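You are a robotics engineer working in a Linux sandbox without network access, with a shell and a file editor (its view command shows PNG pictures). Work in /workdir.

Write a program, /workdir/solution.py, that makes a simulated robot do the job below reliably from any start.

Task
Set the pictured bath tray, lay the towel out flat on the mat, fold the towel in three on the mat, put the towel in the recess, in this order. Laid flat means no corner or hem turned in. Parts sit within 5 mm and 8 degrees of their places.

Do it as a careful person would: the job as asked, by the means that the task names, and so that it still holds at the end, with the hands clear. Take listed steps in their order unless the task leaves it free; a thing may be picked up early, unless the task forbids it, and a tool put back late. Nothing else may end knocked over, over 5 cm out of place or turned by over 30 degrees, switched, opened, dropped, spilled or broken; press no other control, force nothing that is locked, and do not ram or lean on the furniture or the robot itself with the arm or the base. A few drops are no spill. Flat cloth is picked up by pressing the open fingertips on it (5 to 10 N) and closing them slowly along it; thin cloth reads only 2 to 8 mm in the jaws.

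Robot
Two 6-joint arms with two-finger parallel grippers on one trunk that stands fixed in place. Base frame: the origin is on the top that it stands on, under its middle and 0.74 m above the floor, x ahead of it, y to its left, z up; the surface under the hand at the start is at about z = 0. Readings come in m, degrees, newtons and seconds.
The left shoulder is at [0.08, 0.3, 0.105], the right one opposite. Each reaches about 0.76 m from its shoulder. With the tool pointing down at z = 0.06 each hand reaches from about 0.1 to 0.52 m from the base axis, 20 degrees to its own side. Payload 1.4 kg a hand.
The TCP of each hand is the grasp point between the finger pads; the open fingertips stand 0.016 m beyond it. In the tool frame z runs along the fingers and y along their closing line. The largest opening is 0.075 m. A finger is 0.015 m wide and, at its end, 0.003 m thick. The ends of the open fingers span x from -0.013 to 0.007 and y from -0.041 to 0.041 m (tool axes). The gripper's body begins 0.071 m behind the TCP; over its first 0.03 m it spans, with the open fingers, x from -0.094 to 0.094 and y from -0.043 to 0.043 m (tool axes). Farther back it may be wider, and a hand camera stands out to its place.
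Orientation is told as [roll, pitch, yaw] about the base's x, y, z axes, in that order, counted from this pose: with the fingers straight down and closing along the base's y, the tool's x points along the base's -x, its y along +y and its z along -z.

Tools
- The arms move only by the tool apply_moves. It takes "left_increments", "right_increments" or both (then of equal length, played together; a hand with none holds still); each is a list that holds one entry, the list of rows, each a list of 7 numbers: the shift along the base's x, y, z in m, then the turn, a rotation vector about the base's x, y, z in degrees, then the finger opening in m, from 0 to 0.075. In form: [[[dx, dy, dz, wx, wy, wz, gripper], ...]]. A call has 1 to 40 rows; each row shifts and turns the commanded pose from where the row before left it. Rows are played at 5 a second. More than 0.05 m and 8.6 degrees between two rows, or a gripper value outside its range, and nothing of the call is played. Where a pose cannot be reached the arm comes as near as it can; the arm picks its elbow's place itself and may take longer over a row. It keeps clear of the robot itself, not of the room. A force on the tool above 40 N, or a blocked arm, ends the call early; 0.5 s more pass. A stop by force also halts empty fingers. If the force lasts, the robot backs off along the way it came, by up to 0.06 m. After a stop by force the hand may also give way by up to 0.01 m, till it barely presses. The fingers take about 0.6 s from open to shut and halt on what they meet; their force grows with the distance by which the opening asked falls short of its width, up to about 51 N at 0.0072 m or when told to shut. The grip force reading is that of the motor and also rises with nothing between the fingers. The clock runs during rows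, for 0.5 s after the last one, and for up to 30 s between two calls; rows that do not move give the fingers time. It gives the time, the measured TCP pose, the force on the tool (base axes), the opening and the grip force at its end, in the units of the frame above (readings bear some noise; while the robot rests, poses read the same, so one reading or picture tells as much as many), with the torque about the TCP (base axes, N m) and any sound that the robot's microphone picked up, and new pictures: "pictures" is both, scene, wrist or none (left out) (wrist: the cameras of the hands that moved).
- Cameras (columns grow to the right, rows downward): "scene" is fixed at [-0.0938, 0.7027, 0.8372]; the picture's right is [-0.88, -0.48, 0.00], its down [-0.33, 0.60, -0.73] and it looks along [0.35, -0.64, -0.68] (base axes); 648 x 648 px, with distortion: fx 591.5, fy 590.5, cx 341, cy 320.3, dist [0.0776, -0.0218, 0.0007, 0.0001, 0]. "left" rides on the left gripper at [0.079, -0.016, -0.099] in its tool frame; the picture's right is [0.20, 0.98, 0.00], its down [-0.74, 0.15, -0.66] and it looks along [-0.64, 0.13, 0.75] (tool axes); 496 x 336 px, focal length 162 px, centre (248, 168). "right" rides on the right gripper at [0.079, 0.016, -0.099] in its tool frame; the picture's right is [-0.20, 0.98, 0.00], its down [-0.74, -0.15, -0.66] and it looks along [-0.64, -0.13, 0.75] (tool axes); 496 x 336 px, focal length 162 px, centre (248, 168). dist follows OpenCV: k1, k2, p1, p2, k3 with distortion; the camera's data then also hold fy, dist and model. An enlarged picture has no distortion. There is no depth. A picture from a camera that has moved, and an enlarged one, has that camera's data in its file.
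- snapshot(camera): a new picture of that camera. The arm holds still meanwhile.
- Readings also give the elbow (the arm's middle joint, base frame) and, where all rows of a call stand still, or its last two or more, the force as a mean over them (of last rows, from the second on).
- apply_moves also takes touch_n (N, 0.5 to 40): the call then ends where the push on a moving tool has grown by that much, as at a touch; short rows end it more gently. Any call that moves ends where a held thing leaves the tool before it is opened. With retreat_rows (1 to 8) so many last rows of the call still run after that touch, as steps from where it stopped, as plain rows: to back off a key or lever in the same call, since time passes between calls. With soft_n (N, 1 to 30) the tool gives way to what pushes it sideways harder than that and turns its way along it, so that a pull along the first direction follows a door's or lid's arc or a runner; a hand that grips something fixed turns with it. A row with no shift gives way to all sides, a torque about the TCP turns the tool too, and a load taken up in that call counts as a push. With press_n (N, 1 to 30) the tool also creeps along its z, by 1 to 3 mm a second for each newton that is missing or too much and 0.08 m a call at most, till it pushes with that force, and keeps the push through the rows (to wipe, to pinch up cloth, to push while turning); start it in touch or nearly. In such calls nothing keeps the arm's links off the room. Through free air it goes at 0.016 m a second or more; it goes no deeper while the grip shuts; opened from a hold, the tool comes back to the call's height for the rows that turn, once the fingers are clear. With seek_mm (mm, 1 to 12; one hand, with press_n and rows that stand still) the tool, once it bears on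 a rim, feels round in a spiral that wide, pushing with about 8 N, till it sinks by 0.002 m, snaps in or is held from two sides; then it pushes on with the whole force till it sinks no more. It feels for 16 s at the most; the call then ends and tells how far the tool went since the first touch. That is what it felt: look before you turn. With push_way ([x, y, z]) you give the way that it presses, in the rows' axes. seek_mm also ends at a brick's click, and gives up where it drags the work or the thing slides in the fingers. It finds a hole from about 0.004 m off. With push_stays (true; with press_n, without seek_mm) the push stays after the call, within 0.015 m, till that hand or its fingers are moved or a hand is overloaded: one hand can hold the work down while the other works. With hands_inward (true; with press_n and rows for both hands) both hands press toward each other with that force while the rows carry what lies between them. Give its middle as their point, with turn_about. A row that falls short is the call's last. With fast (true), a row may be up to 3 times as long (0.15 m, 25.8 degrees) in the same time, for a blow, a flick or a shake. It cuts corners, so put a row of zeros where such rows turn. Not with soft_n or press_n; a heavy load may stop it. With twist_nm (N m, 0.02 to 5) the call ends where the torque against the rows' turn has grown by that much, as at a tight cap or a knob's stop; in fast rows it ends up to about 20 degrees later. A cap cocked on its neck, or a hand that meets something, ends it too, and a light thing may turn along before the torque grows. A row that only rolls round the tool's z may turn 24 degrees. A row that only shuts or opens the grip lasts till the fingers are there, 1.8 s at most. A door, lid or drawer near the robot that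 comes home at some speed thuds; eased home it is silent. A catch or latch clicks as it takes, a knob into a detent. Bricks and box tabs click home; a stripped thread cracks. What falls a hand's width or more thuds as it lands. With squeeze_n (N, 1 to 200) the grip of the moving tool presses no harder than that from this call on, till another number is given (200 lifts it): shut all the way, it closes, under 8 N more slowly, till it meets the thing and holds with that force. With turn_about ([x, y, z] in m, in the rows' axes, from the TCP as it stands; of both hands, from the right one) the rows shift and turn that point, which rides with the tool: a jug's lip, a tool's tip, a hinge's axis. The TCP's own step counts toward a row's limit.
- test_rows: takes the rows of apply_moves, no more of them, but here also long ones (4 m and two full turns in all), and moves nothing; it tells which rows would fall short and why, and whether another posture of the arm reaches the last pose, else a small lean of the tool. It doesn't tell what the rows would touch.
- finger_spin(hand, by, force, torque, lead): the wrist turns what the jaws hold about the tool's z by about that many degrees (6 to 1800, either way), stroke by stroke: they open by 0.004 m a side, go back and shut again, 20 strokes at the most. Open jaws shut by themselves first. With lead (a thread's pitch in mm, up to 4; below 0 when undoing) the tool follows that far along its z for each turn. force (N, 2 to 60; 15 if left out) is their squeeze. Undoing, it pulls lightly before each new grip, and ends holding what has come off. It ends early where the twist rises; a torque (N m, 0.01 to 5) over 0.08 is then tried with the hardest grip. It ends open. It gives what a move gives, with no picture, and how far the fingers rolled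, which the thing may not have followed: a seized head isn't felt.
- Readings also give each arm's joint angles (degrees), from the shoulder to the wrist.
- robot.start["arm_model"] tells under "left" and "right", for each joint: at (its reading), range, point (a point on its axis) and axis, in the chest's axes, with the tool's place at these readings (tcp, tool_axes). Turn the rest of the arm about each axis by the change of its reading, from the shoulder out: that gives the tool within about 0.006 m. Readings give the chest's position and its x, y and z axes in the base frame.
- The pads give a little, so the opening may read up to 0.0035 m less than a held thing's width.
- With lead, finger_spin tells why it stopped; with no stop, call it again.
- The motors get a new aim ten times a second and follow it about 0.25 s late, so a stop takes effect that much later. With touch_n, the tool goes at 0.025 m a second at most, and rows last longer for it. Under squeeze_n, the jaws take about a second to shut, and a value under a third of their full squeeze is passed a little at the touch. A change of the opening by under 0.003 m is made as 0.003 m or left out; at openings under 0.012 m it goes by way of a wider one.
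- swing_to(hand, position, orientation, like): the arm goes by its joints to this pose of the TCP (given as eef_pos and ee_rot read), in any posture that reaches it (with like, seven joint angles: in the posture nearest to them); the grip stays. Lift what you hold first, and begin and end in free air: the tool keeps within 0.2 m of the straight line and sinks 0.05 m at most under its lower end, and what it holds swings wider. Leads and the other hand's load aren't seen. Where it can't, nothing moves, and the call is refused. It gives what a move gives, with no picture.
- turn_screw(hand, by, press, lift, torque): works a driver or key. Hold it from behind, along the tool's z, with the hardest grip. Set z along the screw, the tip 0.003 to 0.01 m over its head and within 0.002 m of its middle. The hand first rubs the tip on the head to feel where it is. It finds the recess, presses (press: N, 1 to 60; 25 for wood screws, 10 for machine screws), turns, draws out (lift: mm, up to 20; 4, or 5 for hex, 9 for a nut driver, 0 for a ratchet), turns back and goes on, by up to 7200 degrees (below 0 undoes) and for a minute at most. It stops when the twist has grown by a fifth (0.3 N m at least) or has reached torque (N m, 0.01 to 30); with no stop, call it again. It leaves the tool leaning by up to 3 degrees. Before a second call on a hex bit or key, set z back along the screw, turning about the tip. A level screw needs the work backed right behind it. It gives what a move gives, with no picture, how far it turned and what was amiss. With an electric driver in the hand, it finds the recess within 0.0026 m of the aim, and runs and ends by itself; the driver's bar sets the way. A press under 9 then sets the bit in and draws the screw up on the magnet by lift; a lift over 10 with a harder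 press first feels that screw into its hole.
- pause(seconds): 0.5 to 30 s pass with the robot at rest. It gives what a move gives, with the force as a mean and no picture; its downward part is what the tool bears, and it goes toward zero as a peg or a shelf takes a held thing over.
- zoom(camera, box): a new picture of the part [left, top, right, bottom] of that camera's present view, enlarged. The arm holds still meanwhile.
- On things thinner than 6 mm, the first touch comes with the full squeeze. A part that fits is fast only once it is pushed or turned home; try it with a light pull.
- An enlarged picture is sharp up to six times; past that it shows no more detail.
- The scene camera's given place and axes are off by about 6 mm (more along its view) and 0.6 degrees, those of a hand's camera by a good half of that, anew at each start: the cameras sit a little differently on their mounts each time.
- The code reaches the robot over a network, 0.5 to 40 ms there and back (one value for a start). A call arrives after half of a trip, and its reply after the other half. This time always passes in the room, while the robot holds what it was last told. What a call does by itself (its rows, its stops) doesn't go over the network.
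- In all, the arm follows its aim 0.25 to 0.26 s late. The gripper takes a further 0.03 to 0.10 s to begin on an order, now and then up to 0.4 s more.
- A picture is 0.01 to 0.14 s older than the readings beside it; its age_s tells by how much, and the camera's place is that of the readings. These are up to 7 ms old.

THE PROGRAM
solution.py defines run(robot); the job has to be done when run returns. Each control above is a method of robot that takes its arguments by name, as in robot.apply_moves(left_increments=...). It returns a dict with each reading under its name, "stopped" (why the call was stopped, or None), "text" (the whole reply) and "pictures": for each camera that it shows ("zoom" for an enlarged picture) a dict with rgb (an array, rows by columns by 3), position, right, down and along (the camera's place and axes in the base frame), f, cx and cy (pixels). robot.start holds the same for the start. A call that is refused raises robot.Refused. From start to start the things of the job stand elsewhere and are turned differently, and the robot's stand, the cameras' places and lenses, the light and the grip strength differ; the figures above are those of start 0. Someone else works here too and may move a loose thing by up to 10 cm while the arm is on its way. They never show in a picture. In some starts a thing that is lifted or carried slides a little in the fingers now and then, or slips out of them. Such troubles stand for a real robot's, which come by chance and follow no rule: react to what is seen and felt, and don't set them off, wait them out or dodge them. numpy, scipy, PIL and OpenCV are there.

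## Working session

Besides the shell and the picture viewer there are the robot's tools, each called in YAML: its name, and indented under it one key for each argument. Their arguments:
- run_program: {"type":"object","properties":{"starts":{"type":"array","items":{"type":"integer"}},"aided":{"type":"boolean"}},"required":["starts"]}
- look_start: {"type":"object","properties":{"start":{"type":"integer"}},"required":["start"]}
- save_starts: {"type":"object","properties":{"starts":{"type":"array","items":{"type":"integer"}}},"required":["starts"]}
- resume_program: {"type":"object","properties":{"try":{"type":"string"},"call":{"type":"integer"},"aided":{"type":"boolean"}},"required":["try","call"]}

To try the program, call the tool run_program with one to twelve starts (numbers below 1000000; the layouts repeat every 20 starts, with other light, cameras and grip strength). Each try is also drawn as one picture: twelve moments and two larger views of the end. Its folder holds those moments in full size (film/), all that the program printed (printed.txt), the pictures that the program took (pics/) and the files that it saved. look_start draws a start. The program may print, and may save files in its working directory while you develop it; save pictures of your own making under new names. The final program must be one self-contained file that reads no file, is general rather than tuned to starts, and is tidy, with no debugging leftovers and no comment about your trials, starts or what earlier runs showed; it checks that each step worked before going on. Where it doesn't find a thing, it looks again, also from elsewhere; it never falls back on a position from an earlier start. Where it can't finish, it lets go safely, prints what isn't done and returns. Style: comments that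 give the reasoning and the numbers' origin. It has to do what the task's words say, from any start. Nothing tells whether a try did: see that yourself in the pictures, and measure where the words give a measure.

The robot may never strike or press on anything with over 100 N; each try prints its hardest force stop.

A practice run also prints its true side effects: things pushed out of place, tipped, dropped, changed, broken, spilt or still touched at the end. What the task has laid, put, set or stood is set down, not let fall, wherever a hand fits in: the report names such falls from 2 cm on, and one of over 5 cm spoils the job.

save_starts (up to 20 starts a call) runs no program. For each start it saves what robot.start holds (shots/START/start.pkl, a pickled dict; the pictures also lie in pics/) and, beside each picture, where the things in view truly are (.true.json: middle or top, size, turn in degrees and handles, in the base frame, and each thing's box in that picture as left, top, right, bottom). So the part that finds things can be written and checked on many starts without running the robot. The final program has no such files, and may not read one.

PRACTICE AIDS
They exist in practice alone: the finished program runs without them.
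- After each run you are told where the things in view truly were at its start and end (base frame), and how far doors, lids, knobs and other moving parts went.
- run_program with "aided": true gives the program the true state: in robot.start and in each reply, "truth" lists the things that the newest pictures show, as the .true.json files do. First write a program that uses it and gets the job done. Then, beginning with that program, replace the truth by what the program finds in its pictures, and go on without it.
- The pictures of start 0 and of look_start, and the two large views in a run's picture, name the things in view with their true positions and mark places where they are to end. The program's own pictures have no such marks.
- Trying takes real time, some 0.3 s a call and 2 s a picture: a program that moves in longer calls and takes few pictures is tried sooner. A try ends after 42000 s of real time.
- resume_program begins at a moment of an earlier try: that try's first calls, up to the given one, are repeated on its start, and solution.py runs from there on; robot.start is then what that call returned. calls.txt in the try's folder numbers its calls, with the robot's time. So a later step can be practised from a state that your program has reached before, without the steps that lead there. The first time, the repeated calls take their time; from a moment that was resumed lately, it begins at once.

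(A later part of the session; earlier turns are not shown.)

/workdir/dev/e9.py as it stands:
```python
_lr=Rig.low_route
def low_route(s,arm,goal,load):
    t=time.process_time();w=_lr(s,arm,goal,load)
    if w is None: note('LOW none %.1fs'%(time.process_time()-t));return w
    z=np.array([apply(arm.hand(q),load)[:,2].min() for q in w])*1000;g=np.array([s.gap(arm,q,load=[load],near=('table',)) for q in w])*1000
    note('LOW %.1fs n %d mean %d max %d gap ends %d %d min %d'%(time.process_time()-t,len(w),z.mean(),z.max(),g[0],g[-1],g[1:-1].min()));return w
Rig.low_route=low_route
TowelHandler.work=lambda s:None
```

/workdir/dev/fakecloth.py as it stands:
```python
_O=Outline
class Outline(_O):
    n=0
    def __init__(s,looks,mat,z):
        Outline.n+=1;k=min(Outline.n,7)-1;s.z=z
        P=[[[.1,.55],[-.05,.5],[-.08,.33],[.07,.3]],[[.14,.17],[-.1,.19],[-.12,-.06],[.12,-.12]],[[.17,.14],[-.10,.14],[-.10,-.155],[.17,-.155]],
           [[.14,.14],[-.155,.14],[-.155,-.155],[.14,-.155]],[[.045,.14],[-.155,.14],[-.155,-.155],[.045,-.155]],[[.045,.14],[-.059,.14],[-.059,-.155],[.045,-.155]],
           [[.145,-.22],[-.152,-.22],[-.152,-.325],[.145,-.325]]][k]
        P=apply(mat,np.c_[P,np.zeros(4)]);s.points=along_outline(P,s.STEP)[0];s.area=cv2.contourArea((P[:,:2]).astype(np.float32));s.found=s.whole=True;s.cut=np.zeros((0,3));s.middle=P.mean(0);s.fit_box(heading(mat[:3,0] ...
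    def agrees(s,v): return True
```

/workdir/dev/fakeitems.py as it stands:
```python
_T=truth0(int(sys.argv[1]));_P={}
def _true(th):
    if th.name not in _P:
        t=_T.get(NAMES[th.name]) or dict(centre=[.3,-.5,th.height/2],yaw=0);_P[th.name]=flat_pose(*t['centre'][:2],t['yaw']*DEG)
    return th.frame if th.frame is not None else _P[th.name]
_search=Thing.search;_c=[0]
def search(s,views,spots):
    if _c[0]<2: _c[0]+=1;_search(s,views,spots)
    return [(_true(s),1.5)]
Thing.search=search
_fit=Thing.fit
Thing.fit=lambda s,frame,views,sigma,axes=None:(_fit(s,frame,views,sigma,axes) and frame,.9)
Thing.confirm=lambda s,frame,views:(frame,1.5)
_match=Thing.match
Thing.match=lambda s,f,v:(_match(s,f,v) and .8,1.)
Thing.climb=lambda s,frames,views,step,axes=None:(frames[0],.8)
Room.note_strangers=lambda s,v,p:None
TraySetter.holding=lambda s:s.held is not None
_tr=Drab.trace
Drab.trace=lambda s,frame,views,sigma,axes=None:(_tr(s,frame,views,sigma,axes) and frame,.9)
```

```bash
cd /workdir; cat src/e_tray.py | head -300
```

```text
# ---------------------------------------------------------------- setting the tray

SURE = 0.85  # a score of `Thing.confirm` that the right thing nearly always passes
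# Newtons. 12 is many times any part's weight, and gentle enough for the card tub; the long dish
# needs more, or it swings between the fingertips.
SQUEEZE = collections.defaultdict(lambda: 12, dish=25)
DISH_WALL = 0.004
TOUCH = 11  # newtons; in free air the joints' friction seldom reads as more
# The height of each part's foot above that of what it sits in or on.
FLOOR = {"mouthwash": 0.008, "lotion": 0.008, "bath oil": 0.008, "tub": 0.012,
         "lid": 0.066, "dish": 0.017, "soap": 0.0115}
RESTS_ON = {"lid": "tub", "soap": "dish"}
# How high above its foot each part is held: the tall ones at the TCP, the flat ones at the
# fingertips, which then stay above the table and above the rim of what receives them.
HOLD_HEIGHT = {"mouthwash": 0.052, "lotion": 0.052, "bath oil": 0.052, "tub": 0.046,
               "lid": 0.004, "dish": 0.009, "soap": 0.011}

# Where a part is to stand, the height of the rim round that place, what it rests on, and
# whether it may be turned any way about the vertical there.
Place = collections.namedtuple("Place", "frame rim support any_turn", defaults=[False])
# The hand's poses at a part and clear above it, and how wide the fingers stand in between.
Reach = collections.namedtuple("Reach", "cost tool hover opening width")


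def holds(thing):
    """Ways to hold a part, grouped by what stays the same when it is turned into its place.

    Each is the tool's pose in the part's frame; the fingers lean only about their closing line.
    The groups' keys are the lean in degrees, the width held, and a cost for a less sure hold."""
    groups = {}
    for spin, tilt in itertools.product(range(0, 360, 12 if thing.round else 90), range(-175, 176, 7)):
        axes, lengthwise = tool_axes(spin * DEG, tilt * DEG), not thing.round and spin % 180 == 90
        width, height = 2 * thing.half[0 if lengthwise else 1], HOLD_HEIGHT[thing.name]
        pad = [0, 0, 0] if isinstance(thing, Tall) else bearing_edge(tilt * DEG)
        spots = [(0.0, height, width, 0.5 * lengthwise)]
        if width > 0.06:  # the dish is too long for the jaws, but its end walls can be pinched
            spots = [(side * (thing.half[0] - DISH_WALL / 2), height, DISH_WALL, 2.0) for side in (-1, 1) if abs(tilt) <= 56]
        elif thing.name == "dish" and abs(tilt) <= 56:  # off its middle, the hand keeps farther from the arm's foot
            spots += [(side * 0.012, height, width, 0.8) for side in (-1, 1)]
        elif abs(tilt) > 56:  # for a part that has fallen over: the fingertips just past its middle
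            pad, spots = [0, 0, TIP - 0.004], [(0.0, 0.4 * thing.height, width, 0.5 * lengthwise)]
            if isinstance(thing, Tall):  # or nearer an end, where a neighbour leaves more room
                spots += [(0.0, share * thing.height, width, cost) for share, cost in ((0.7, 0.4), (0.14, 0.6))]
        for middle, height, width, cost in spots:
            key = (tilt, width, cost, *np.round(middle * axes[0], 4))
            groups.setdefault(key, []).append(pose([middle, 0, height] - axes @ pad, axes))
    return [(*key[:3], group) for key, group in groups.items()]


def from_above(tool):
    """Whether the fingers close within 30 degrees of level and lean by 60 degrees at most."""
    return abs(tool[2, 1]) < 0.5 and tool[2, 2] < -0.5


def strain(arm, q):
    """A cost for postures near a joint's limit or with the wrist turned far."""
    margins = np.minimum(q - arm.limits[:, 0], arm.limits[:, 1] - q)
    margins[2] = q[2] - 28 * DEG
    return float(np.maximum(1 - margins / (15 * DEG), 0).sum() + abs(q[4] - 90 * DEG) / 3 + abs(q[5]) / 8)


def sits(thing, goal, frame):
    """Whether a part is in its place, with a little to spare on the task's 5 mm and 8 degrees."""
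    off = inverse(goal) @ frame
    turn = 0.0 if thing.round else wrap(heading(off[:3, 0]), math.pi)
    return norm(off[:2, 3]) < 0.0045 and abs(off[2, 3]) < 0.004 and off[2, 2] > math.cos(6 * DEG) and abs(turn) < 7 * DEG


class TraySetter:
    """Finds the loose parts and puts each into its place with the arm on the tray's side."""

    def __init__(self, rig):
        self.rig, self.room = rig, rig.room
        self.arm = min(rig.arms, key=lambda arm: norm(arm.foot[:2] - rig.survey.tray[:2, 3]))
        self.parts = {thing.name: thing for thing in tray_parts()}
        self.placed, self.missed = [], []  # names of the parts that are in place, and of those that were moved
        self.held = self.grasp = self.width = None  # the part in the hand, its pose there, its width
        self.tried = []  # the hand's axes at the earlier picks of the present part

    def seat(self, thing):
        """The place where a part belongs."""
        tray, floor = self.rig.survey.tray, FLOOR[thing.name]
        if thing.name in HOLE_X:
            return Place(tray @ pose([HOLE_X[thing.name], ROW_Y, floor]), TRAY_TOP, "tray")
        if thing.name == "dish":
            return Place(tray @ flat_pose(POCKET_X, ROW_Y, 90 * DEG, floor), TRAY_TOP, "tray")
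        base = self.parts[RESTS_ON[thing.name]]
        if base.name not in self.placed:
            raise Trouble(f"the {thing.name} has no {base.name} to go on")
        x, y, _ = base.middle
        z = FLOOR[base.name]
        return Place(flat_pose(x, y, heading(base.frame[:3, 0]), z + floor), z + base.height, base.name)

    def free_spot(self, thing, distance=0.35):
        """A spot on the table with room round it; at 0.35 m from the arm's foot the hand leans far both ways."""
        spots = self.spots(wide=False)[::7]
        spots = spots[abs(np.linalg.norm(spots - self.arm.foot, axis=1) - distance) < 0.045]

        def worth(spot):  # 8 cm of room are enough; beyond that, near the tray is better
            room = self.room.clearance(as_balls([spot + 0.01 * UP]), ("table", thing.name))
            return min(room, 0.08) - 0.05 * norm(spot - self.rig.survey.tray[:3, 3])

        return max(spots, key=worth)

    def parking(self, thing, spot, tilt=0.0, turn=None):
        """The place at which a part rests on this spot with a tilt, and a turn against the arm's bearing."""
        frame = flat_pose(*spot[:2], self.arm.bearing(spot) + (turn or 0.0)) @ pose([0, 0, 0], rot([tilt, 0, 0]))
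        frame = frame @ pose(-thing.height / 2 * UP)
        frame[2, 3] -= thing.corners(frame)[:, 2].min()
        return Place(frame, frame[2, 3], "table", turn is None and (tilt > 0 or not thing.round))

    # -- finding

    def spots(self, wide):
        """Where loose parts may be: beside the tray, or else anywhere within the arm's reach."""
        tray, arm = self.rig.survey.tray, self.arm
        spots = apply(tray, table_grid((-0.36, 0.36), (-0.6, 0.3) if wide else (-0.42, -0.13), 0.006).reshape(-1, 3))
        local, from_foot = apply(inverse(tray), spots), spots[:, :2] - arm.foot[:2]
        on_tray = (abs(local[:, :2]) < TRAY_HALF).all(axis=1)
        in_recess = (abs(local[:, :2] - [0, RECESS_Y]) < RECESS_HALF).all(axis=1)
        spots[:, 2] = np.select([in_recess, on_tray], [RECESS_FLOOR, TRAY_TOP])
        on_foot_plate = (abs(from_foot) < [0.06, 0.115]).all(axis=1)
        return spots[~on_foot_plate & (np.linalg.norm(from_foot, axis=1) < 0.72) & (card_clearance(spots, tray) > 0.01)]

    def take_stock(self, wanted):
        """Find the parts that are still loose, from new sides and farther round till `wanted` is sure."""
        loose = [name for name in ("lid", "mouthwash", "bath oil", "tub", "lotion", "soap", "dish")
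                 if name not in self.placed]  # the most distinct ones first
        views = []
        for count in range(1, 12):
            spots = self.spots(wide=count > 7)
            if wanted.frame is not None and count <= 7:  # it can't be far from where it last was
                around = self.spots(wide=True)
                around = around[np.linalg.norm(around[:, :2] - wanted.middle[:2], axis=1) < 0.16]
                spots = around if count > 4 else np.unique(np.vstack([spots, around]).round(6), axis=0)
            views.append(self.rig.look_at(self.arm, spots[::len(spots) // 70 + 1], 0.33, 70 * DEG, views[-3:]))
            if count < 3:
                continue
            found = {name: self.parts[name] for name in self.placed}
            for thing in (self.parts[name] for name in loose):
                closely = thing is wanted and (thing.frame is not None or count > 4)
                frame, score = self.find(thing, views[-3:], spots, found.values(), closely)
                note('stock', count, thing.name, round(score, 2), frame is not None and err(self.rig, thing, frame))
                if score > SURE:
                    thing.frame, found[thing.name] = frame, thing
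                elif thing is not wanted and thing.name in self.room.things and not self.gone(thing, views[-3:]):
                    found[thing.name] = thing
            self.room.things = found
            self.room.note_strangers(views[-3:], self.spots(wide=True))
            if len(found) == len(self.parts) or (wanted.name in found and count > 3):
                return
        raise Trouble(f"the {wanted.name} was not found")

    def find(self, thing, views, spots, others, closely):
        """A part's best pose and score: where it last was, else upright, else fallen over.

        From afar other things may look like it; `closely` tries the guesses on enlargements."""
        among_tall = [view.without([other.corners() for other in others if isinstance(other, Tall)]) for view in views]
        alone = [view.without([other.corners() for other in others]) for view in views]
        for other in others:
            spots = spots[other.distance(spots + 0.025 * UP * closely) > 0.012]
        guesses = [] if thing.frame is None else [thing.confirm(thing.frame, alone)]
        last = guesses[0][1] if guesses else -math.inf
        if last < SURE + 0.4:
            guesses += [guess for guess in thing.search(alone, spots) if guess[1] > last + 0.3 * (last > SURE)]
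        if ranked(guesses)[0][1] < SURE + 0.4 * closely:
            # It may lie on a flat part. The more poses are tried, the better some other thing fits, so these lose 0.25.
            frames = thing.tumbled(alone, spots) + (thing.tumbled(among_tall, spots) if closely else [])
            guesses += [(frame, score - 0.25) for frame, score in thing.sift_fallen(frames, among_tall)]
        if not closely:
            return ranked(guesses)[0]
        best = (None, -math.inf)
        for frame, score in ranked(guesses)[:4]:
            if score > 0.3 and best[1] < 1.3 and thing.match(frame, among_tall[-1:])[1] > 0.6:
                frame, score = thing.refind(frame, self.enlarge(views[-1], thing, frame, others))
                note('closely', thing.name, round(score, 2), err(self.rig, thing, frame))
                best = ranked([best, (frame, score - 0.1)])[0]
        return best

    def gone(self, thing, views):
        """Whether a part is missing from a place that the pictures show well."""
        views = [view.without([other.corners() for other in self.room.things.values() if other is not thing])
                 for view in views if norm(thing.middle - view.eye) < 0.4]
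        return thing.match(thing.frame, views)[1] > 0.8 and thing.climb([thing.frame], views, 0.004)[1] < 0.12

    def enlarge(self, view, thing, frame, others):
        """An enlargement of the last picture round a part at about this pose, with what stands before it masked."""
        close = self.rig.look_closer(self.arm, view, (thing.corners(frame)[::5, None] + 0.022 * BALL[::5]).reshape(-1, 3))
        distance = norm(apply(frame, thing.height / 2 * UP) - view.eye)
        return close.without([other.corners() for other in others
                              if other is not thing and norm(other.middle - view.eye) < distance - 0.03])

    def inspect(self, thing, frame):
        """A whole and an enlarged picture of a part at about this pose."""
        view = self.rig.look(self.arm, [thing.corners(frame)])
        return view, self.enlarge(view, thing, frame, self.room.things.values())

    # -- planning

    def reach(self, thing, frame, hold, width, near, inserting):
        """The best straight way between a hover and a hold on a part at this pose, or None."""
        rig, arm, tool = self.rig, self.arm, frame @ hold
        if not inserting:  # the fingertips stay above what the part rests on
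            floor = max(thing.corners(frame)[:, 2].min(), 0) + 0.002
            tool = shifted(tool, max(floor - apply(tool, fingers_skin(width))[:, 2].min(), 0) * UP)
        elif arm.solve(shifted(tool, 0.035 * UP)) is None:
            return None
        # How much wider than the part the fingers open, and what that costs.
        slacks = ((0.016, 0), (0.009, 0.4)) if inserting else ((0.03, 0), (0.018, 0.4), (0.009, 1.2))
        near, there = (*near, thing.name), arm.solve(tool)
        # The guard really stops the hand about 4 mm nearer to the foot than `own_gap` tells.
        if there is None or rig.gap(arm, there, width + slacks[-1][0], near=near, daring=0.004) < 0.002:
            return None
        # Only the fingers' ends are meant to come close to table and tray; a lean brings their heels down too.
        heels = as_balls(apply(tool, [point for point in fingers_skin(width) if point[2] < TIP - 0.03]))
        heel_gap = self.room.clearance(heels, set(near) - {"table", "tray"})
        clearing = thing.corners(frame)[:, 2].max() + 0.02 - tips_of(tool)[2]
        # From 6 cm the camera sees the part well; a strained arm may not get that far back.
        ways = [(UP, 0.06, 0.0), (UP - tool[:3, 2], 0.06, 0.3), (-tool[:3, 2], 0.06, 0.3)][:1 if tool[2, 2] < -0.99 else 3]
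        best = None
        for back, rise, awkward in ways + [(UP, 0.035, 0.5)] * inserting:
            hover = shifted(tool, max(clearing, rise) * back / max(back[2], 0.3))
            way = [there] + [arm.solve(between(tool, hover, share)) for share in (0.35, 0.7, 1)]
            if any(q is None for q in way):
                continue
            # A part that is lifted straight up comes free of whatever it touches.
            load = [apply(inverse(hold), thing.skin)] if inserting or back is not UP else []
            for slack, penalty in slacks:
                opening = min(width + slack, FULL_OPEN)
                gap = min(heel_gap, *(rig.gap(arm, q, opening, load, near=near, daring=0.004) for q in way))
                cost = (strain(arm, way[0]) + strain(arm, way[-1])) / 2 + 2 * abs(tool[2, 1]) + awkward
                cost += 2.5 * max(1 - gap / 0.018, 0) ** 2 + penalty
                if not inserting:  # a hold that has not worked is unlikely to work again
                    cost += 0.5 * sum(norm(axes - tool[:3, :3]) < 0.25 for axes in self.tried)
                if gap > 0.002 and (best is None or cost < best.cost):
                    best = Reach(cost, tool, hover, opening, width)
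                if gap > 0.015:
                    return best
        return best

    def best_reach(self, thing, options, width, near, inserting=False, limit=math.inf):
        """The cheapest reach below a limit among (pose of the part, hold) options; the least strained go first."""
        postures = [(self.arm.solve(frame @ hold, 4 * DEG), frame, hold)
                    for frame, hold in options if from_above(frame @ hold)]
        bounds = [(strain(self.arm, q) + 2 * abs((frame @ hold)[2, 1]), frame, hold) for q, frame, hold in postures if q is not None]
        best = None
        for least, frame, hold in sorted(bounds, key=lambda entry: entry[0]):
            reach = least <= limit and self.reach(thing, frame, hold, width, near, inserting)
            if reach and reach.cost < limit:
                best, limit = reach, reach.cost
        return best

    def plan_setting(self, thing, hold, width, place, limit=math.inf):
        middle = apply(place.frame, thing.height / 2 * UP)
        options = [(pose(middle, rot(turn * DEG * UP)) @ shifted(place.frame, -middle) @ flat_pose(0, 0, spin * DEG), hold)
                   for turn in range(0, 360, 12 if place.any_turn else 360)
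                   for spin in range(0, 360, 12 if thing.round else 180)]
        return self.best_reach(thing, options, width, ("table", "tray", place.support), True, limit)

    def plan_picking(self, thing, place):
        """The best reach for the part among those that can also set it down at the place, or None."""
        near = ["table"]
        if thing.corners()[:, 2].min() > (0.02 if isinstance(thing, Tall) else 0.003):  # it rests on something
            near += ["tray", *(name for name, other in self.room.things.items()
                               if norm((other.middle - thing.middle)[:2]) < 0.025)]
        choices, least, best = [], math.inf, None
        for tilt, width, cost, group in holds(thing):
            # Upright fingers give the surest hold.
            leans = [abs(abs(tilt) * DEG - math.acos(np.clip(frame[2, 2], -1, 1))) for frame in (thing.frame, place.frame)]
            # A camera that sees lid or dish nearly edge-on cannot tell their distance well enough to fit them.
            edge_on = tilt > 30 and isinstance(thing, Drab) and place.support != "table"
            if max(leans) < 60 * DEG and not edge_on:
                choices.append((cost + sum(leans) / (90 * DEG), width, group))
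        for cost, width, group in sorted(choices, key=lambda choice: choice[0]):
            picking = cost < least and self.best_reach(thing, [(thing.frame, hold) for hold in group], width, near, limit=least - cost)
            setting = picking and self.plan_setting(thing, inverse(thing.frame) @ picking.tool, width, place,
                                                    least - cost - picking.cost)
            if setting:
                least, best = cost + picking.cost + setting.cost, picking
        return best

    def stopovers(self, thing, spot, place):
        """Ways to park a part on its present side from which it can be taken on to this place.

        The hand leans most easily toward and away from the arm's foot, so those turns come first."""
        parked, turns = copy.copy(thing), range(0, 360 if thing.face == 90 * DEG else 30 if thing.round else 180, 30)
        for turn in sorted(np.radians(turns), key=lambda turn: round(abs(math.sin(turn - thing.face)), 3)):
            stop = self.parking(thing, spot, thing.face, turn)
            parked.frame = stop.frame
            if self.plan_picking(parked, place):
                yield stop

    def plan(self, thing):
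        """Where a part goes next and the reach for it: its own place if one hold suits both ends, else the table.

        A fallen part is put down there leaning so little that it tips onto its next side."""
        if reach := self.plan_picking(thing, place := self.seat(thing)):
            return place, reach
```

```bash
cd /workdir; cat src/e_tray.py | tail -n +301
```

```text
        for spot in (self.free_spot(thing, distance) for distance in (0.35, 0.29, 0.41)):
            if thing.face:  # on its side it stands only within 14 degrees, as the lid's weight is in its top
                tilt = math.atan2(thing.half[1], thing.height / 2) / 2 if thing.face == 90 * DEG else 96 * DEG
                if reach := self.plan_picking(thing, place := self.parking(thing, spot, tilt)):
                    return place, reach
            if self.plan_picking(thing, self.parking(thing, spot, thing.face)):
                for stop in self.stopovers(thing, spot, place):
                    if reach := self.plan_picking(thing, stop):
                        return stop, reach
        raise OutOfReach(f"the {thing.name} is out of reach")

    # -- doing

    def holding(self):
        return self.held is not None and abs(self.arm.width - self.width) < min(0.006, 0.75 * self.width)

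    def pick(self, thing):
        """Take a part, after a last look from above it. Returns the place at which it is to be set down."""
        rig, arm = self.rig, self.arm
        for looks_left in (2, 1, 0):
            place, reach = self.plan(thing)
            note('pick plan', thing.name, round(reach.cost, 1), 'tilt', round(math.asin(-reach.tool[2, 0]) / DEG), reach.opening, place.support, 'face', round(thing.face / DEG), 'to', round(math.acos(min(1, place.frame[2, 2])) / DEG))
            rig.travel(arm, arm.solve(reach.hover), reach.opening, rest=1)
            view, close = self.inspect(thing, thing.frame)
            frame, score = thing.refind(thing.frame, close)
            note('last look', view.fitted, round(score, 2), err(rig, thing, frame))
            if score < 0.8 * SURE:
                raise Trouble(f"the {thing.name} is no longer where it was")
            for other in self.room.things.values():  # a part that has been moved may now be in the way
                if other.name not in (thing.name, *self.placed, *self.missed) and self.gone(other, [view]):
                    self.missed.append(other.name)
                    raise Trouble(f"the {other.name} is no longer where it was")
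            if thing.round:  # its turn about its own axis means nothing
                frame = frame @ flat_pose(0, 0, -heading((inverse(thing.frame) @ frame)[:3, 0]))
            change, tipped = frame @ inverse(thing.frame), frame[:3, 2] @ thing.frame[:3, 2] < math.cos(7 * DEG)
            thing.frame, tool, hover = frame, change @ reach.tool, change @ reach.hover
            if not tipped and (norm(tool[:3, 3] - reach.tool[:3, 3]) < 0.012 or not looks_left):
                break
        else:
            raise Trouble(f"it is not clear how the {thing.name} lies")
        self.tried.append(reach.tool[:3, :3])
        # The picture tells where the hand truly is; the moves are made relative to that.
        local = arm.camera() @ inverse(view.frame)
        aim, tool, hover = apply(inverse(frame), tool[:3, 3]), local @ tool, local @ hover
        rig.slide({arm: between(hover, tool, 0.25)})
        with excused():  # if only the fingertips have touched, the part is within their reach
            rig.slide({arm: tool}, step=0.018, touch_n=TOUCH + 3)
        if norm((arm.hand() - tool)[:3, 3]) > 0.016:
            raise Trouble(f"something is in the way to the {thing.name}")
        rig.settle({arm: tool}, 0.0015, TOUCH)
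        grasp = inverse(arm.hand()) @ local @ frame
        grasp[1, 3] -= apply(grasp, aim)[1]  # the fingers centre what they grip
        self.held, self.grasp, self.width = thing, grasp, reach.width
        rig.set_grip({arm: 0.0}, rest=2, squeeze_n=SQUEEZE[thing.name])
        del self.room.things[thing.name]
        note('gripped', arm.width, reach.width, err(rig, thing, thing.frame))
        if not self.holding():
            self.let_go(reach.opening, hover)
            raise Trouble(f"the fingers missed the {thing.name}")
        rig.slide({arm: between(tool, hover, min(1.0, 0.04 / (hover[2, 3] - tool[2, 3])))}, step=0.02)
        return place

    def let_go(self, opening, hover):
        self.held = None
        self.rig.set_grip({self.arm: opening}, rest=1)
        self.rig.slide({self.arm: hover}, step=0.022)

    def track(self):
        """Refit the held part's pose in the hand. Returns what turns a true pose into one for the arm's model."""
        arm, thing = self.arm, self.held
        if not self.holding():
            raise Trouble(f"the {thing.name} has slipped out of the fingers")
        view, close = self.inspect(thing, arm.hand() @ self.grasp)
        local = arm.camera() @ inverse(view.frame)
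        hand = inverse(local) @ arm.hand()
        expected = hand @ self.grasp
        frame, share = thing.refind_held(expected, close, hand)
        note('held', view.fitted, round(share, 2), 'at', (frame[:3, 3] * 1000).round(1), 'moved', ((frame - expected)[:3, 3] * 1000).round(1), err(self.rig, thing, frame))
        thing.frame = frame if share > 0.3 else expected
        self.grasp = inverse(hand) @ thing.frame
        return local

    def carry_over(self, place):
        """Bring the held part above the place. Returns the reach, and the pose that the part is to get."""
        rig, arm, thing = self.rig, self.arm, self.held
        reach = self.plan_setting(thing, inverse(self.grasp), self.width, place)
        if reach is None:
            raise Trouble(f"the {thing.name} cannot be brought to its place as it is held")
        goal = arm.solve(shifted(reach.tool, (place.rim - place.frame[2, 3] + 0.016) * UP))
        load = apply(self.grasp, thing.skin)
        if self.room.clearance(as_balls(apply(arm.hand(), load))) < 0.006:  # it would drag along what it is in
            rig.sweep({arm: [shifted(arm.hand(), 0.03 * UP)]}, step=0.015)
        rig.carry(arm, goal, load)
        return reach, reach.tool @ self.grasp

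    def set_down(self, place):
        """Lower the held part into its place, looking at it between the moves, and let go."""
        rig, arm, thing = self.rig, self.arm, self.held
        depth = place.rim - place.frame[2, 3]
        probe = min(depth, 0.007)  # shallow enough not to tip a part that lands on the rim
        # A miss is first put down to the arm's drift on the way down. After that the aim is
        # moved, first along the line of sight, where pictures are least sure.
        nudges = [np.array(nudge) * 0.002 for nudge in ((0, 0), (0, 0), (1, 0), (-1, 0), (0, 1), (0, -1), (2, 0), (-2, 0))]
        reach, local, aimed, drift = None, self.track(), 0, np.zeros(3)
        for _ in range(30):
            if reach is None or norm((goal @ inverse(self.grasp) - reach.tool)[:3]) > 0.2:  # it has turned in the hand
                reach, goal = self.carry_over(place)
                local, aimed = self.track(), 0
                continue
            sight = unit((goal[:3, 3] - arm.camera()[:3, 3]) * [1, 1, 0])
            aim, grasp = shifted(goal, nudges[0] @ [sight, np.cross(UP, sight)]), self.grasp
            tool = local @ shifted(aim, -drift) @ inverse(grasp)
            over = shifted(tool, (depth + 0.003) * UP)
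            if norm((arm.hand() - over)[:3, 3]) > 0.003 and aimed < 3:
                rig.slide({arm: over}, step=0.01)
                rig.settle({arm: over}, 0.0012, TOUCH)
                if arm.force > TOUCH + 4:
                    raise Trouble(f"something is in the way of the {thing.name}")
                local, aimed = self.track(), aimed + 1
                continue
            rig.slide({arm: shifted(tool, (depth - probe) * UP)}, step=0.005, rest=1)
            local = self.track()
            note('probe', ((thing.frame[:3, 3] - goal[:3, 3]) * 1000).round(1), round((arm.hand() - tool)[2, 3] * 1000, 1), depth - probe, 'drift', (drift * 1000).round(1), LOG[-3][2].get('right_ft_force'))
            # If it lies true and still won't sink, it is the hand that is held up, and the part can settle by itself.
            true = len(nudges) < 7 and abs(thing.frame - goal)[:2, 3].max() < 0.0015
            if thing.frame[2, 3] < place.rim - probe + 0.004 + 0.003 * true and thing.frame[:3, 2] @ goal[:3, 2] > math.cos(7 * DEG):
                rig.slide({arm: shifted(arm.hand(), (goal[2, 3] - thing.frame[2, 3] - 0.001) * UP)}, step=0.005, rest=1)
                note('down', round((arm.hand() - tool)[2, 3] * 1000, 1), LOG[-1][2].get('right_ft_force'))
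                thing.frame = inverse(local) @ arm.hand() @ self.grasp
                return self.let_go(reach.opening, shifted(arm.hand(), (reach.hover - reach.tool)[:3, 3]))
            drift = np.clip(drift + 0.8 * (inverse(local) @ arm.hand() @ grasp - aim)[:3, 3] * [1, 1, 0], -0.004, 0.004)
            rig.slide({arm: shifted(arm.hand(), 0.016 * UP)}, step=0.01)
            local, aimed, nudges = self.track(), 0, nudges[1:]
            if not nudges:
                break
        raise Trouble(f"the {thing.name} does not go into its place")

    def check(self, thing, goal):
        """Measure where a part has come to rest, from more sides before it counts as misplaced or lost."""
        rig, views, closes = self.rig, [], []
        self.room.things[thing.name] = thing
        for count in range(3):
            if count:
                rig.travel(self.arm, rig.lookout(self.arm, thing.corners()[::9], 0.16, 50 * DEG, views), AJAR, rest=1)
            view, close = self.inspect(thing, goal)
            views, closes = views + [view], closes + [close]
            frame, score = thing.refind_set(goal, closes)
            note('CHECK', thing.name, count, view.fitted, round(score, 2), ((frame[:3, 3] - goal[:3, 3]) * 1000).round(1), err(self.rig, thing, frame), TRUTH.get(NAMES[thing.name], {}).get('centre'))
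            if score > 0.7 * SURE and sits(thing, goal, frame):
                break
        if score <= 0.7 * SURE:
            raise Trouble(f"the {thing.name} is not where it was set down")
        thing.frame = frame

    def free_hand(self):
        """After trouble: set down whatever is still held, as low as it can go, and raise the hand."""
        rig, arm, thing = self.rig, self.arm, self.held
        if self.holding():
            with excused():
                return self.set_down(self.parking(thing, self.free_spot(thing)))
        if thing:  # if it has slipped out, it is looked for below the hand first
            skin = apply(arm.hand() @ self.grasp, thing.skin)
            drop = next(z for z in np.arange(0, 1, 0.002) if self.room.clearance(as_balls(skin - z * UP)) < 0.001)
            thing.frame = shifted(arm.hand() @ self.grasp, -drop * UP)
            if self.holding():
                with excused():
                    rig.sweep({arm: [shifted(arm.hand(), -drop * UP)]}, step=0.01)
        opening = max(arm.grip, min(self.width + 0.016, FULL_OPEN)) if thing else arm.grip
        self.held = None
        with excused():
            rig.set_grip({arm: opening}, rest=1)
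            rig.sweep({arm: [shifted(arm.hand(), max(0.13 - arm.hand()[2, 3], 0.01) * UP)]}, step=0.022)

    def put(self, thing):
        """Put a part into its place, starting over from a new look whenever something goes wrong."""
        self.tried = []
        for attempts_left in range(8, -1, -1):
            seat = self.seat(thing)
            if looked := thing.name not in self.room.things:
                self.take_stock(thing)
            if sits(thing, seat.frame, thing.frame):
                return self.placed.append(thing.name)
            if attempts_left == 0:
                raise Trouble(f"the {thing.name} could not be put in its place")
            try:
                place = self.pick(thing)
                self.set_down(place)
                if place.frame[2, 2] > 0.999:  # else it tips or rolls, and has to be found anew
                    self.check(thing, thing.frame if place.support == "table" else place.frame)
            except Trouble as trouble:
                if looked and isinstance(trouble, OutOfReach):  # there may be more room once the others are in
                    raise
                print(f"Trying again: {trouble}.")
                note('TROUBLE', trouble)
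                self.room.things.pop(thing.name, None)
                self.free_hand()

    def missing(self):
        return [thing for thing in self.parts.values() if thing.name not in self.placed]

    def review(self):
        """Look along the parts that were put in, and strike off those that are no longer there."""
        things, views = [self.parts[name] for name in self.placed], []
        for _ in range(3 if things else 0):
            views.append(self.rig.look_at(self.arm, np.array([thing.middle for thing in things]), 0.2, 50 * DEG, views))
        for thing in reversed(things):  # a part that still bears its lid or soap is there too, if half hidden
            if not any(RESTS_ON.get(name) == thing.name for name in self.placed) and self.gone(thing, views):
                note('GONE', thing.name)
                self.placed.remove(thing.name)
                del self.room.things[thing.name]
```

```bash
cd /workdir; cat dev/e8.py; echo ------; cat dev/rec.py; echo -----; cat dev/dry.py; ls runs | tail -30 | tr '\n' ' '
```

```text
job=run
def run(robot):
    lay=layout(robot);robot=Rec(robot);note(lay)
    try: job(robot)
    except TimeUp: print('time up')
    except Exception: note(traceback.format_exc());print(traceback.format_exc()[-200:])
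    print(round(CLOCK[0]))
    save_log()
------
# ---------------- dev harness
import pickle,time,traceback
np.set_printoptions(precision=3,suppress=True,linewidth=170)
LOG=[];TRUTH={};NOTES=[];T0=time.time();CLOCK=[0.0]
class Rec:
    def __init__(s,r):
        s.r=r;s.start=r.start;s.Refused=r.Refused;s.n=0
        s.keep('start',{},r.start)
    def keep(s,name,kw,rep):
        for t in rep.get('truth') or []: TRUTH[t['name']]=dict(t,seen=len(LOG))
        CLOCK[0]=rep.get('time_s',CLOCK[0])
        d={k:v for k,v in rep.items() if k!='pictures'}
        d['pictures']={c:dict(p,rgb=cv2.imencode('.jpg',np.asarray(p['rgb'])[...,::-1],[cv2.IMWRITE_JPEG_QUALITY,96,cv2.IMWRITE_JPEG_SAMPLING_FACTOR,cv2.IMWRITE_JPEG_SAMPLING_FACTOR_444])[1].tobytes()) for c,p in (rep.get('pictures') or {}).items()}
        LOG.append((name,kw,d,time.time()-T0))
    def __getattr__(s,name):
        def call(**kw):
            if CLOCK[0]>CAP[0]: raise TimeUp()
            rep=getattr(s.r,name)(**kw);s.keep(name,kw,rep);return rep
        return call
def note(*a):
    line=f'[{len(LOG)-1} {CLOCK[0]:.0f}s] '+' '.join(str(x) for x in a);NOTES.append(line)
def save_log(extra=None):
    pickle.dump(dict(log=LOG,extra=extra),open('log.pkl','wb'));open('notes.txt','w').write('\n'.join(NOTES)+'\n')
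def layout(robot):
    p=np.r_[robot.start['left_eef_pos'],robot.start['right_eef_pos'],robot.start['pictures']['scene']['position']]
    return int(np.argmin(np.abs(np.array(KEYS)-p).sum(axis=1)))
NAMES={'mouthwash':'mouthwash bottle','lotion':'lotion bottle','bath oil':'bath oil bottle','tub':'cotton bud tub','lid':'tub lid','dish':'soap dish','soap':'soap bar'}
def to_survey(rig):
    rec=TRUTH['recess'];return rig.survey.tray@inverse(flat_pose(rec['top'][0],rec['top'][1],(rec['yaw']+90)*DEG)@pose([0,-RECESS_Y,0]))
def err(rig,thing,frame):
    t=TRUTH.get(NAMES[thing.name])
    if not t or 'recess' not in TRUTH: return '?'
    e=(apply(frame,thing.height/2*UP)-apply(to_survey(rig),t['centre']))*1000
    return f"err({e[0]:.0f},{e[1]:.0f},{e[2]:.0f}) tilt {math.acos(min(1,frame[2,2]))/DEG:.0f}/{t['tilt']}"+('' if thing.round else f" yaw {wrap(heading(frame[:3,0])-heading(to_survey(rig)[:3,0])-t['yaw']*DEG,math.pi)/DEG:.0f}")+(f" old{len(LOG)-1-t['seen']}" if len(LOG)-1-t['seen']>2 else '')
FOLD=dict(off=.008,less=.06,z=.022,top=.065,bias=(.003,-.007),low=(.012,.014),wipe=.02,tolerances=(.012,.014,.018))
CAP=[1300]
class TimeUp(BaseException): pass
_print=print
def print(*a):
    if not str(a[0]).startswith(('Trying','Trouble')): _print(*a)
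CARRY=dict(inset=.012,opening=.045,slope=12,z=.012)
def towel_truth(rig):
    t=TRUTH.get('towel')
    if not t or 'recess' not in TRUTH: return ''
    return f"| open {t['lies_open']} top {t['top_z']} "+' '.join('(%.0f,%.0f,%.0f)'%tuple(c*1000) for c in apply(to_survey(rig),t['own_corners']))
def state(rig,t):
    r=LOG[-1][2]
    note(t,*[f"{a.name[0]}: tip{(tips_of(a.hand())*1000).round()} F{r.get(a.name+'_ft_force')} w{a.width}" for a in rig.arms if a.grip<.07 and a.grip!=AJAR])
def peek(rig,tag):
    p=rig.robot.start['pictures']['scene'];v=View(p,camera_pose(p));c=sum(tips_of(a.hand()) for a in rig.arms)/2;c[2]/=2
    u=v.project(c);h=min(324,max(54,.24*p['f']/v.depth(c)));u=np.clip(u,h,648-h)
    rig.robot.zoom(camera='scene',box=[int(u[0]-h),int(u[1]-h),int(u[0]+h),int(u[1]+h)]);note('PEEK',tag)
    if tag in('folded','opened','lifted'):
        a=rig.right;rig.look_closer(a,View(rig.robot.start['pictures'][a.name],a.camera()),tips_of(a.hand())+.06*BALL)
-----
from fake import *
import lib
# dry run: python3 dry.py layout exp.py
i=int(sys.argv[1]);G=globals();G.update({k:v for k,v in vars(lib).items() if not k.startswith('__')});G=vars(lib)
G['KEYS']=[np.r_[start(k)['left_eef_pos'],start(k)['right_eef_pos'],start(k)['pictures']['scene']['position']] for k in range(20)]
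exec(open('/workdir/dev/rec.py').read(),G)
for f in sys.argv[2:]: exec(compile(open(f).read(),f,'exec'),G)
T=truth0(i);rec=np.array(T['recess']['top'][:2])
G['find_rectangle']=lambda v,l,h,z:np.r_[rec+([0,-.049] if z else [.005,.271]),0]
Survey.locate=lambda s,v,a,q:(v.frame,True)
os.chdir('/tmp');t=time.process_time();G['run'](Fake(i));print('\n'.join(G['NOTES']));print('cpu',time.process_time()-t)
021_start36 021_start37 021_start38 021_start39 022_start40 022_start41 022_start42 022_start43 022_start44 022_start45 022_start46 022_start47 022_start48 022_start49 022_start50 022_start51 023_start52 023_start53 023_start54 023_start55 023_start56 023_start57 023_start58 023_start59 023_start60 023_start61 023_start62 023_start63 024_start13 024_start2 
```

```bash
cd /workdir/dev; (time timeout 550 python3 dry.py 13 /workdir/dev/e8.py /workdir/dev/e9.py /workdir/dev/fakeitems.py) 2>&1 | tail -25 | cut -c1-200
```

```text
[165 153s] LOW 0.5s n 15 mean 46 max 53 gap ends 56 16 min 19
[168 157s] held True 0.9 at [ 170.  -307.    40.1] moved [0. 0. 0.] err(-67,204,40) tilt 0/0 yaw -28
[171 158s] held True 0.9 at [ 170. -307.   27.] moved [0. 0. 0.] err(-67,204,27) tilt 0/0 yaw -28
[174 159s] held True 0.9 at [ 170. -307.   17.] moved [0. 0. 0.] err(-67,204,17) tilt 0/0 yaw -28
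[174 159s] probe [ 0. -0.  0.] 0.0 0.0 drift [0. 0. 0.] [0, 0, 0]
[175 160s] down -1.0 [0, 0, 0]
[179 163s] CHECK dish 0 True 1.8 [0. 0. 0.] err(-67,204,17) tilt 0/0 yaw -28 [0.237, -0.511, 0.009]
[179 163s] pick plan soap 0.1 tilt -7 0.065 dish face 0 to 0
[182 166s] last look True 1.5 err(0,0,-0) tilt 0/0 yaw 0
[185 169s] gripped 0.004 0.035 err(0,0,-0) tilt 0/0 yaw 0
[188 171s] held True 0.9 at [  46. -482.   40.] moved [0. 0. 0.] err(-0,0,40) tilt 0/0 yaw 0
[188 171s] LOW 0.3s n 16 mean 49 max 64 gap ends 54 16 min 22
[191 174s] held True 0.9 at [ 170.  -307.1   51. ] moved [0. 0. 0.] err(124,175,51) tilt 0/0 yaw 48
[194 175s] held True 0.9 at [ 170.  -307.1   38. ] moved [0. 0. 0.] err(124,175,37) tilt 0/0 yaw 48
[197 176s] held True 0.9 at [ 170.  -307.1   28.6] moved [0. 0. 0.] err(124,175,28) tilt 0/0 yaw 48
[197 176s] probe [ 0.  -0.1  0.1] 0.1 0.0 drift [0. 0. 0.] [0, 0, 0]
[198 177s] down -0.9 [0, 0, 0]
[202 180s] CHECK soap 0 True 1.7 [0. 0. 0.] err(124,175,28) tilt 0/0 yaw 48 [0.046, -0.482, 0.011]
[208 187s] TRAY DONE ['mouthwash', 'lotion', 'bath oil', 'tub', 'lid', 'dish', 'soap']
[215 203s] TOWEL DONE True
cpu 44.296278635

real	0m45.047s
user	0m44.369s
sys	0m0.811s
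```

```bash
cd /workdir/dev; (timeout 280 python3 dry.py 1 /workdir/dev/e8.py /workdir/dev/fakecloth.py /workdir/dev/fakeitems.py 2>&1 | tail -12 | cut -c1-160) & (timeout 280 python3 dry.py 13 /workdir/dev/e8.py /workdir/dev/fakecloth.py /workdir/dev/fakeitems.py 2>&1 | tail -12 | cut -c1-160); wait
```

```text
[306 358s] FOLDED
[306 358s]   carry -90 1.7
[306 358s] pinch {'left': (array([0.303, 0.263]), 0, 12, 0.0, 0.045), 'right': (array([ 0.303, -0.008]), 24, 12, 0.0, 0.045)}
[313 367s] pressed l: tip[303. 263.  19.] F[0, 0, 0] w0.045 r: tip[303.  -8.  19.] F[0, 0, 0] w0.045
[314 368s] shut l: tip[303. 244.  23.] F[0, 0, 0] w0.004 r: tip[296.   8.  22.] F[0, 0, 0] w0.004
[315 369s] unloaded l: tip[299. 245.  54.] F[0, 0, 0] w0.004 r: tip[296.   8.  52.] F[0, 0, 0] w0.004
[317 371s] PEEK lifted
[322 377s] down l: tip[ 422. -133.   18.] F[0, 0, 0] w0.004 r: tip[ 185. -126.   18.] F[0, 0, 0] w0.004
[323 378s] released l: tip[ 440. -133.   23.] F[0, 0, 0] w0.045 r: tip[ 169. -133.   18.] F[0, 0, 0] w0.045
[328 391s] TOWEL True 1 True 0.358 size [0.297 0.105] fill 1.0 blunt 0.001 short 0.105 at [ 0.306 -0.138] 0 | open 0.36 top 0.064 (442,561,3) (433,423,3) (281,3
[328 391s] TOWEL DONE True
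cpu 45.616537369
[336 370s] FOLDED
[336 370s]   carry -90 1.9
[336 370s] pinch {'left': (array([0.303, 0.213]), 0, 12, 0.0, 0.045), 'right': (array([ 0.303, -0.058]), 12, 12, 0.0, 0.045)}
[343 379s] pressed l: tip[303. 213.  19.] F[0, 0, 0] w0.045 r: tip[303. -58.  19.] F[0, 0, 0] w0.045
[344 381s] shut l: tip[303. 194.  23.] F[0, 0, 0] w0.004 r: tip[299. -40.  23.] F[0, 0, 0] w0.004
[345 382s] unloaded l: tip[303. 194.  53.] F[0, 0, 0] w0.004 r: tip[299. -40.  53.] F[0, 0, 0] w0.004
[347 383s] PEEK lifted
[352 390s] down l: tip[ 422. -183.   18.] F[0, 0, 0] w0.004 r: tip[ 187. -179.   18.] F[0, 0, 0] w0.004
[353 391s] released l: tip[ 439. -182.   24.] F[0, 0, 0] w0.045 r: tip[ 169. -183.   18.] F[0, 0, 0] w0.045
[358 402s] TOWEL True 1 True 0.358 size [0.297 0.105] fill 1.0 blunt 0.001 short 0.105 at [ 0.306 -0.188] 0 | open 0.26 top 0.08 (504,371,3) (442,258,3) (282,28
[358 402s] TOWEL DONE True
cpu 50.170237015
```

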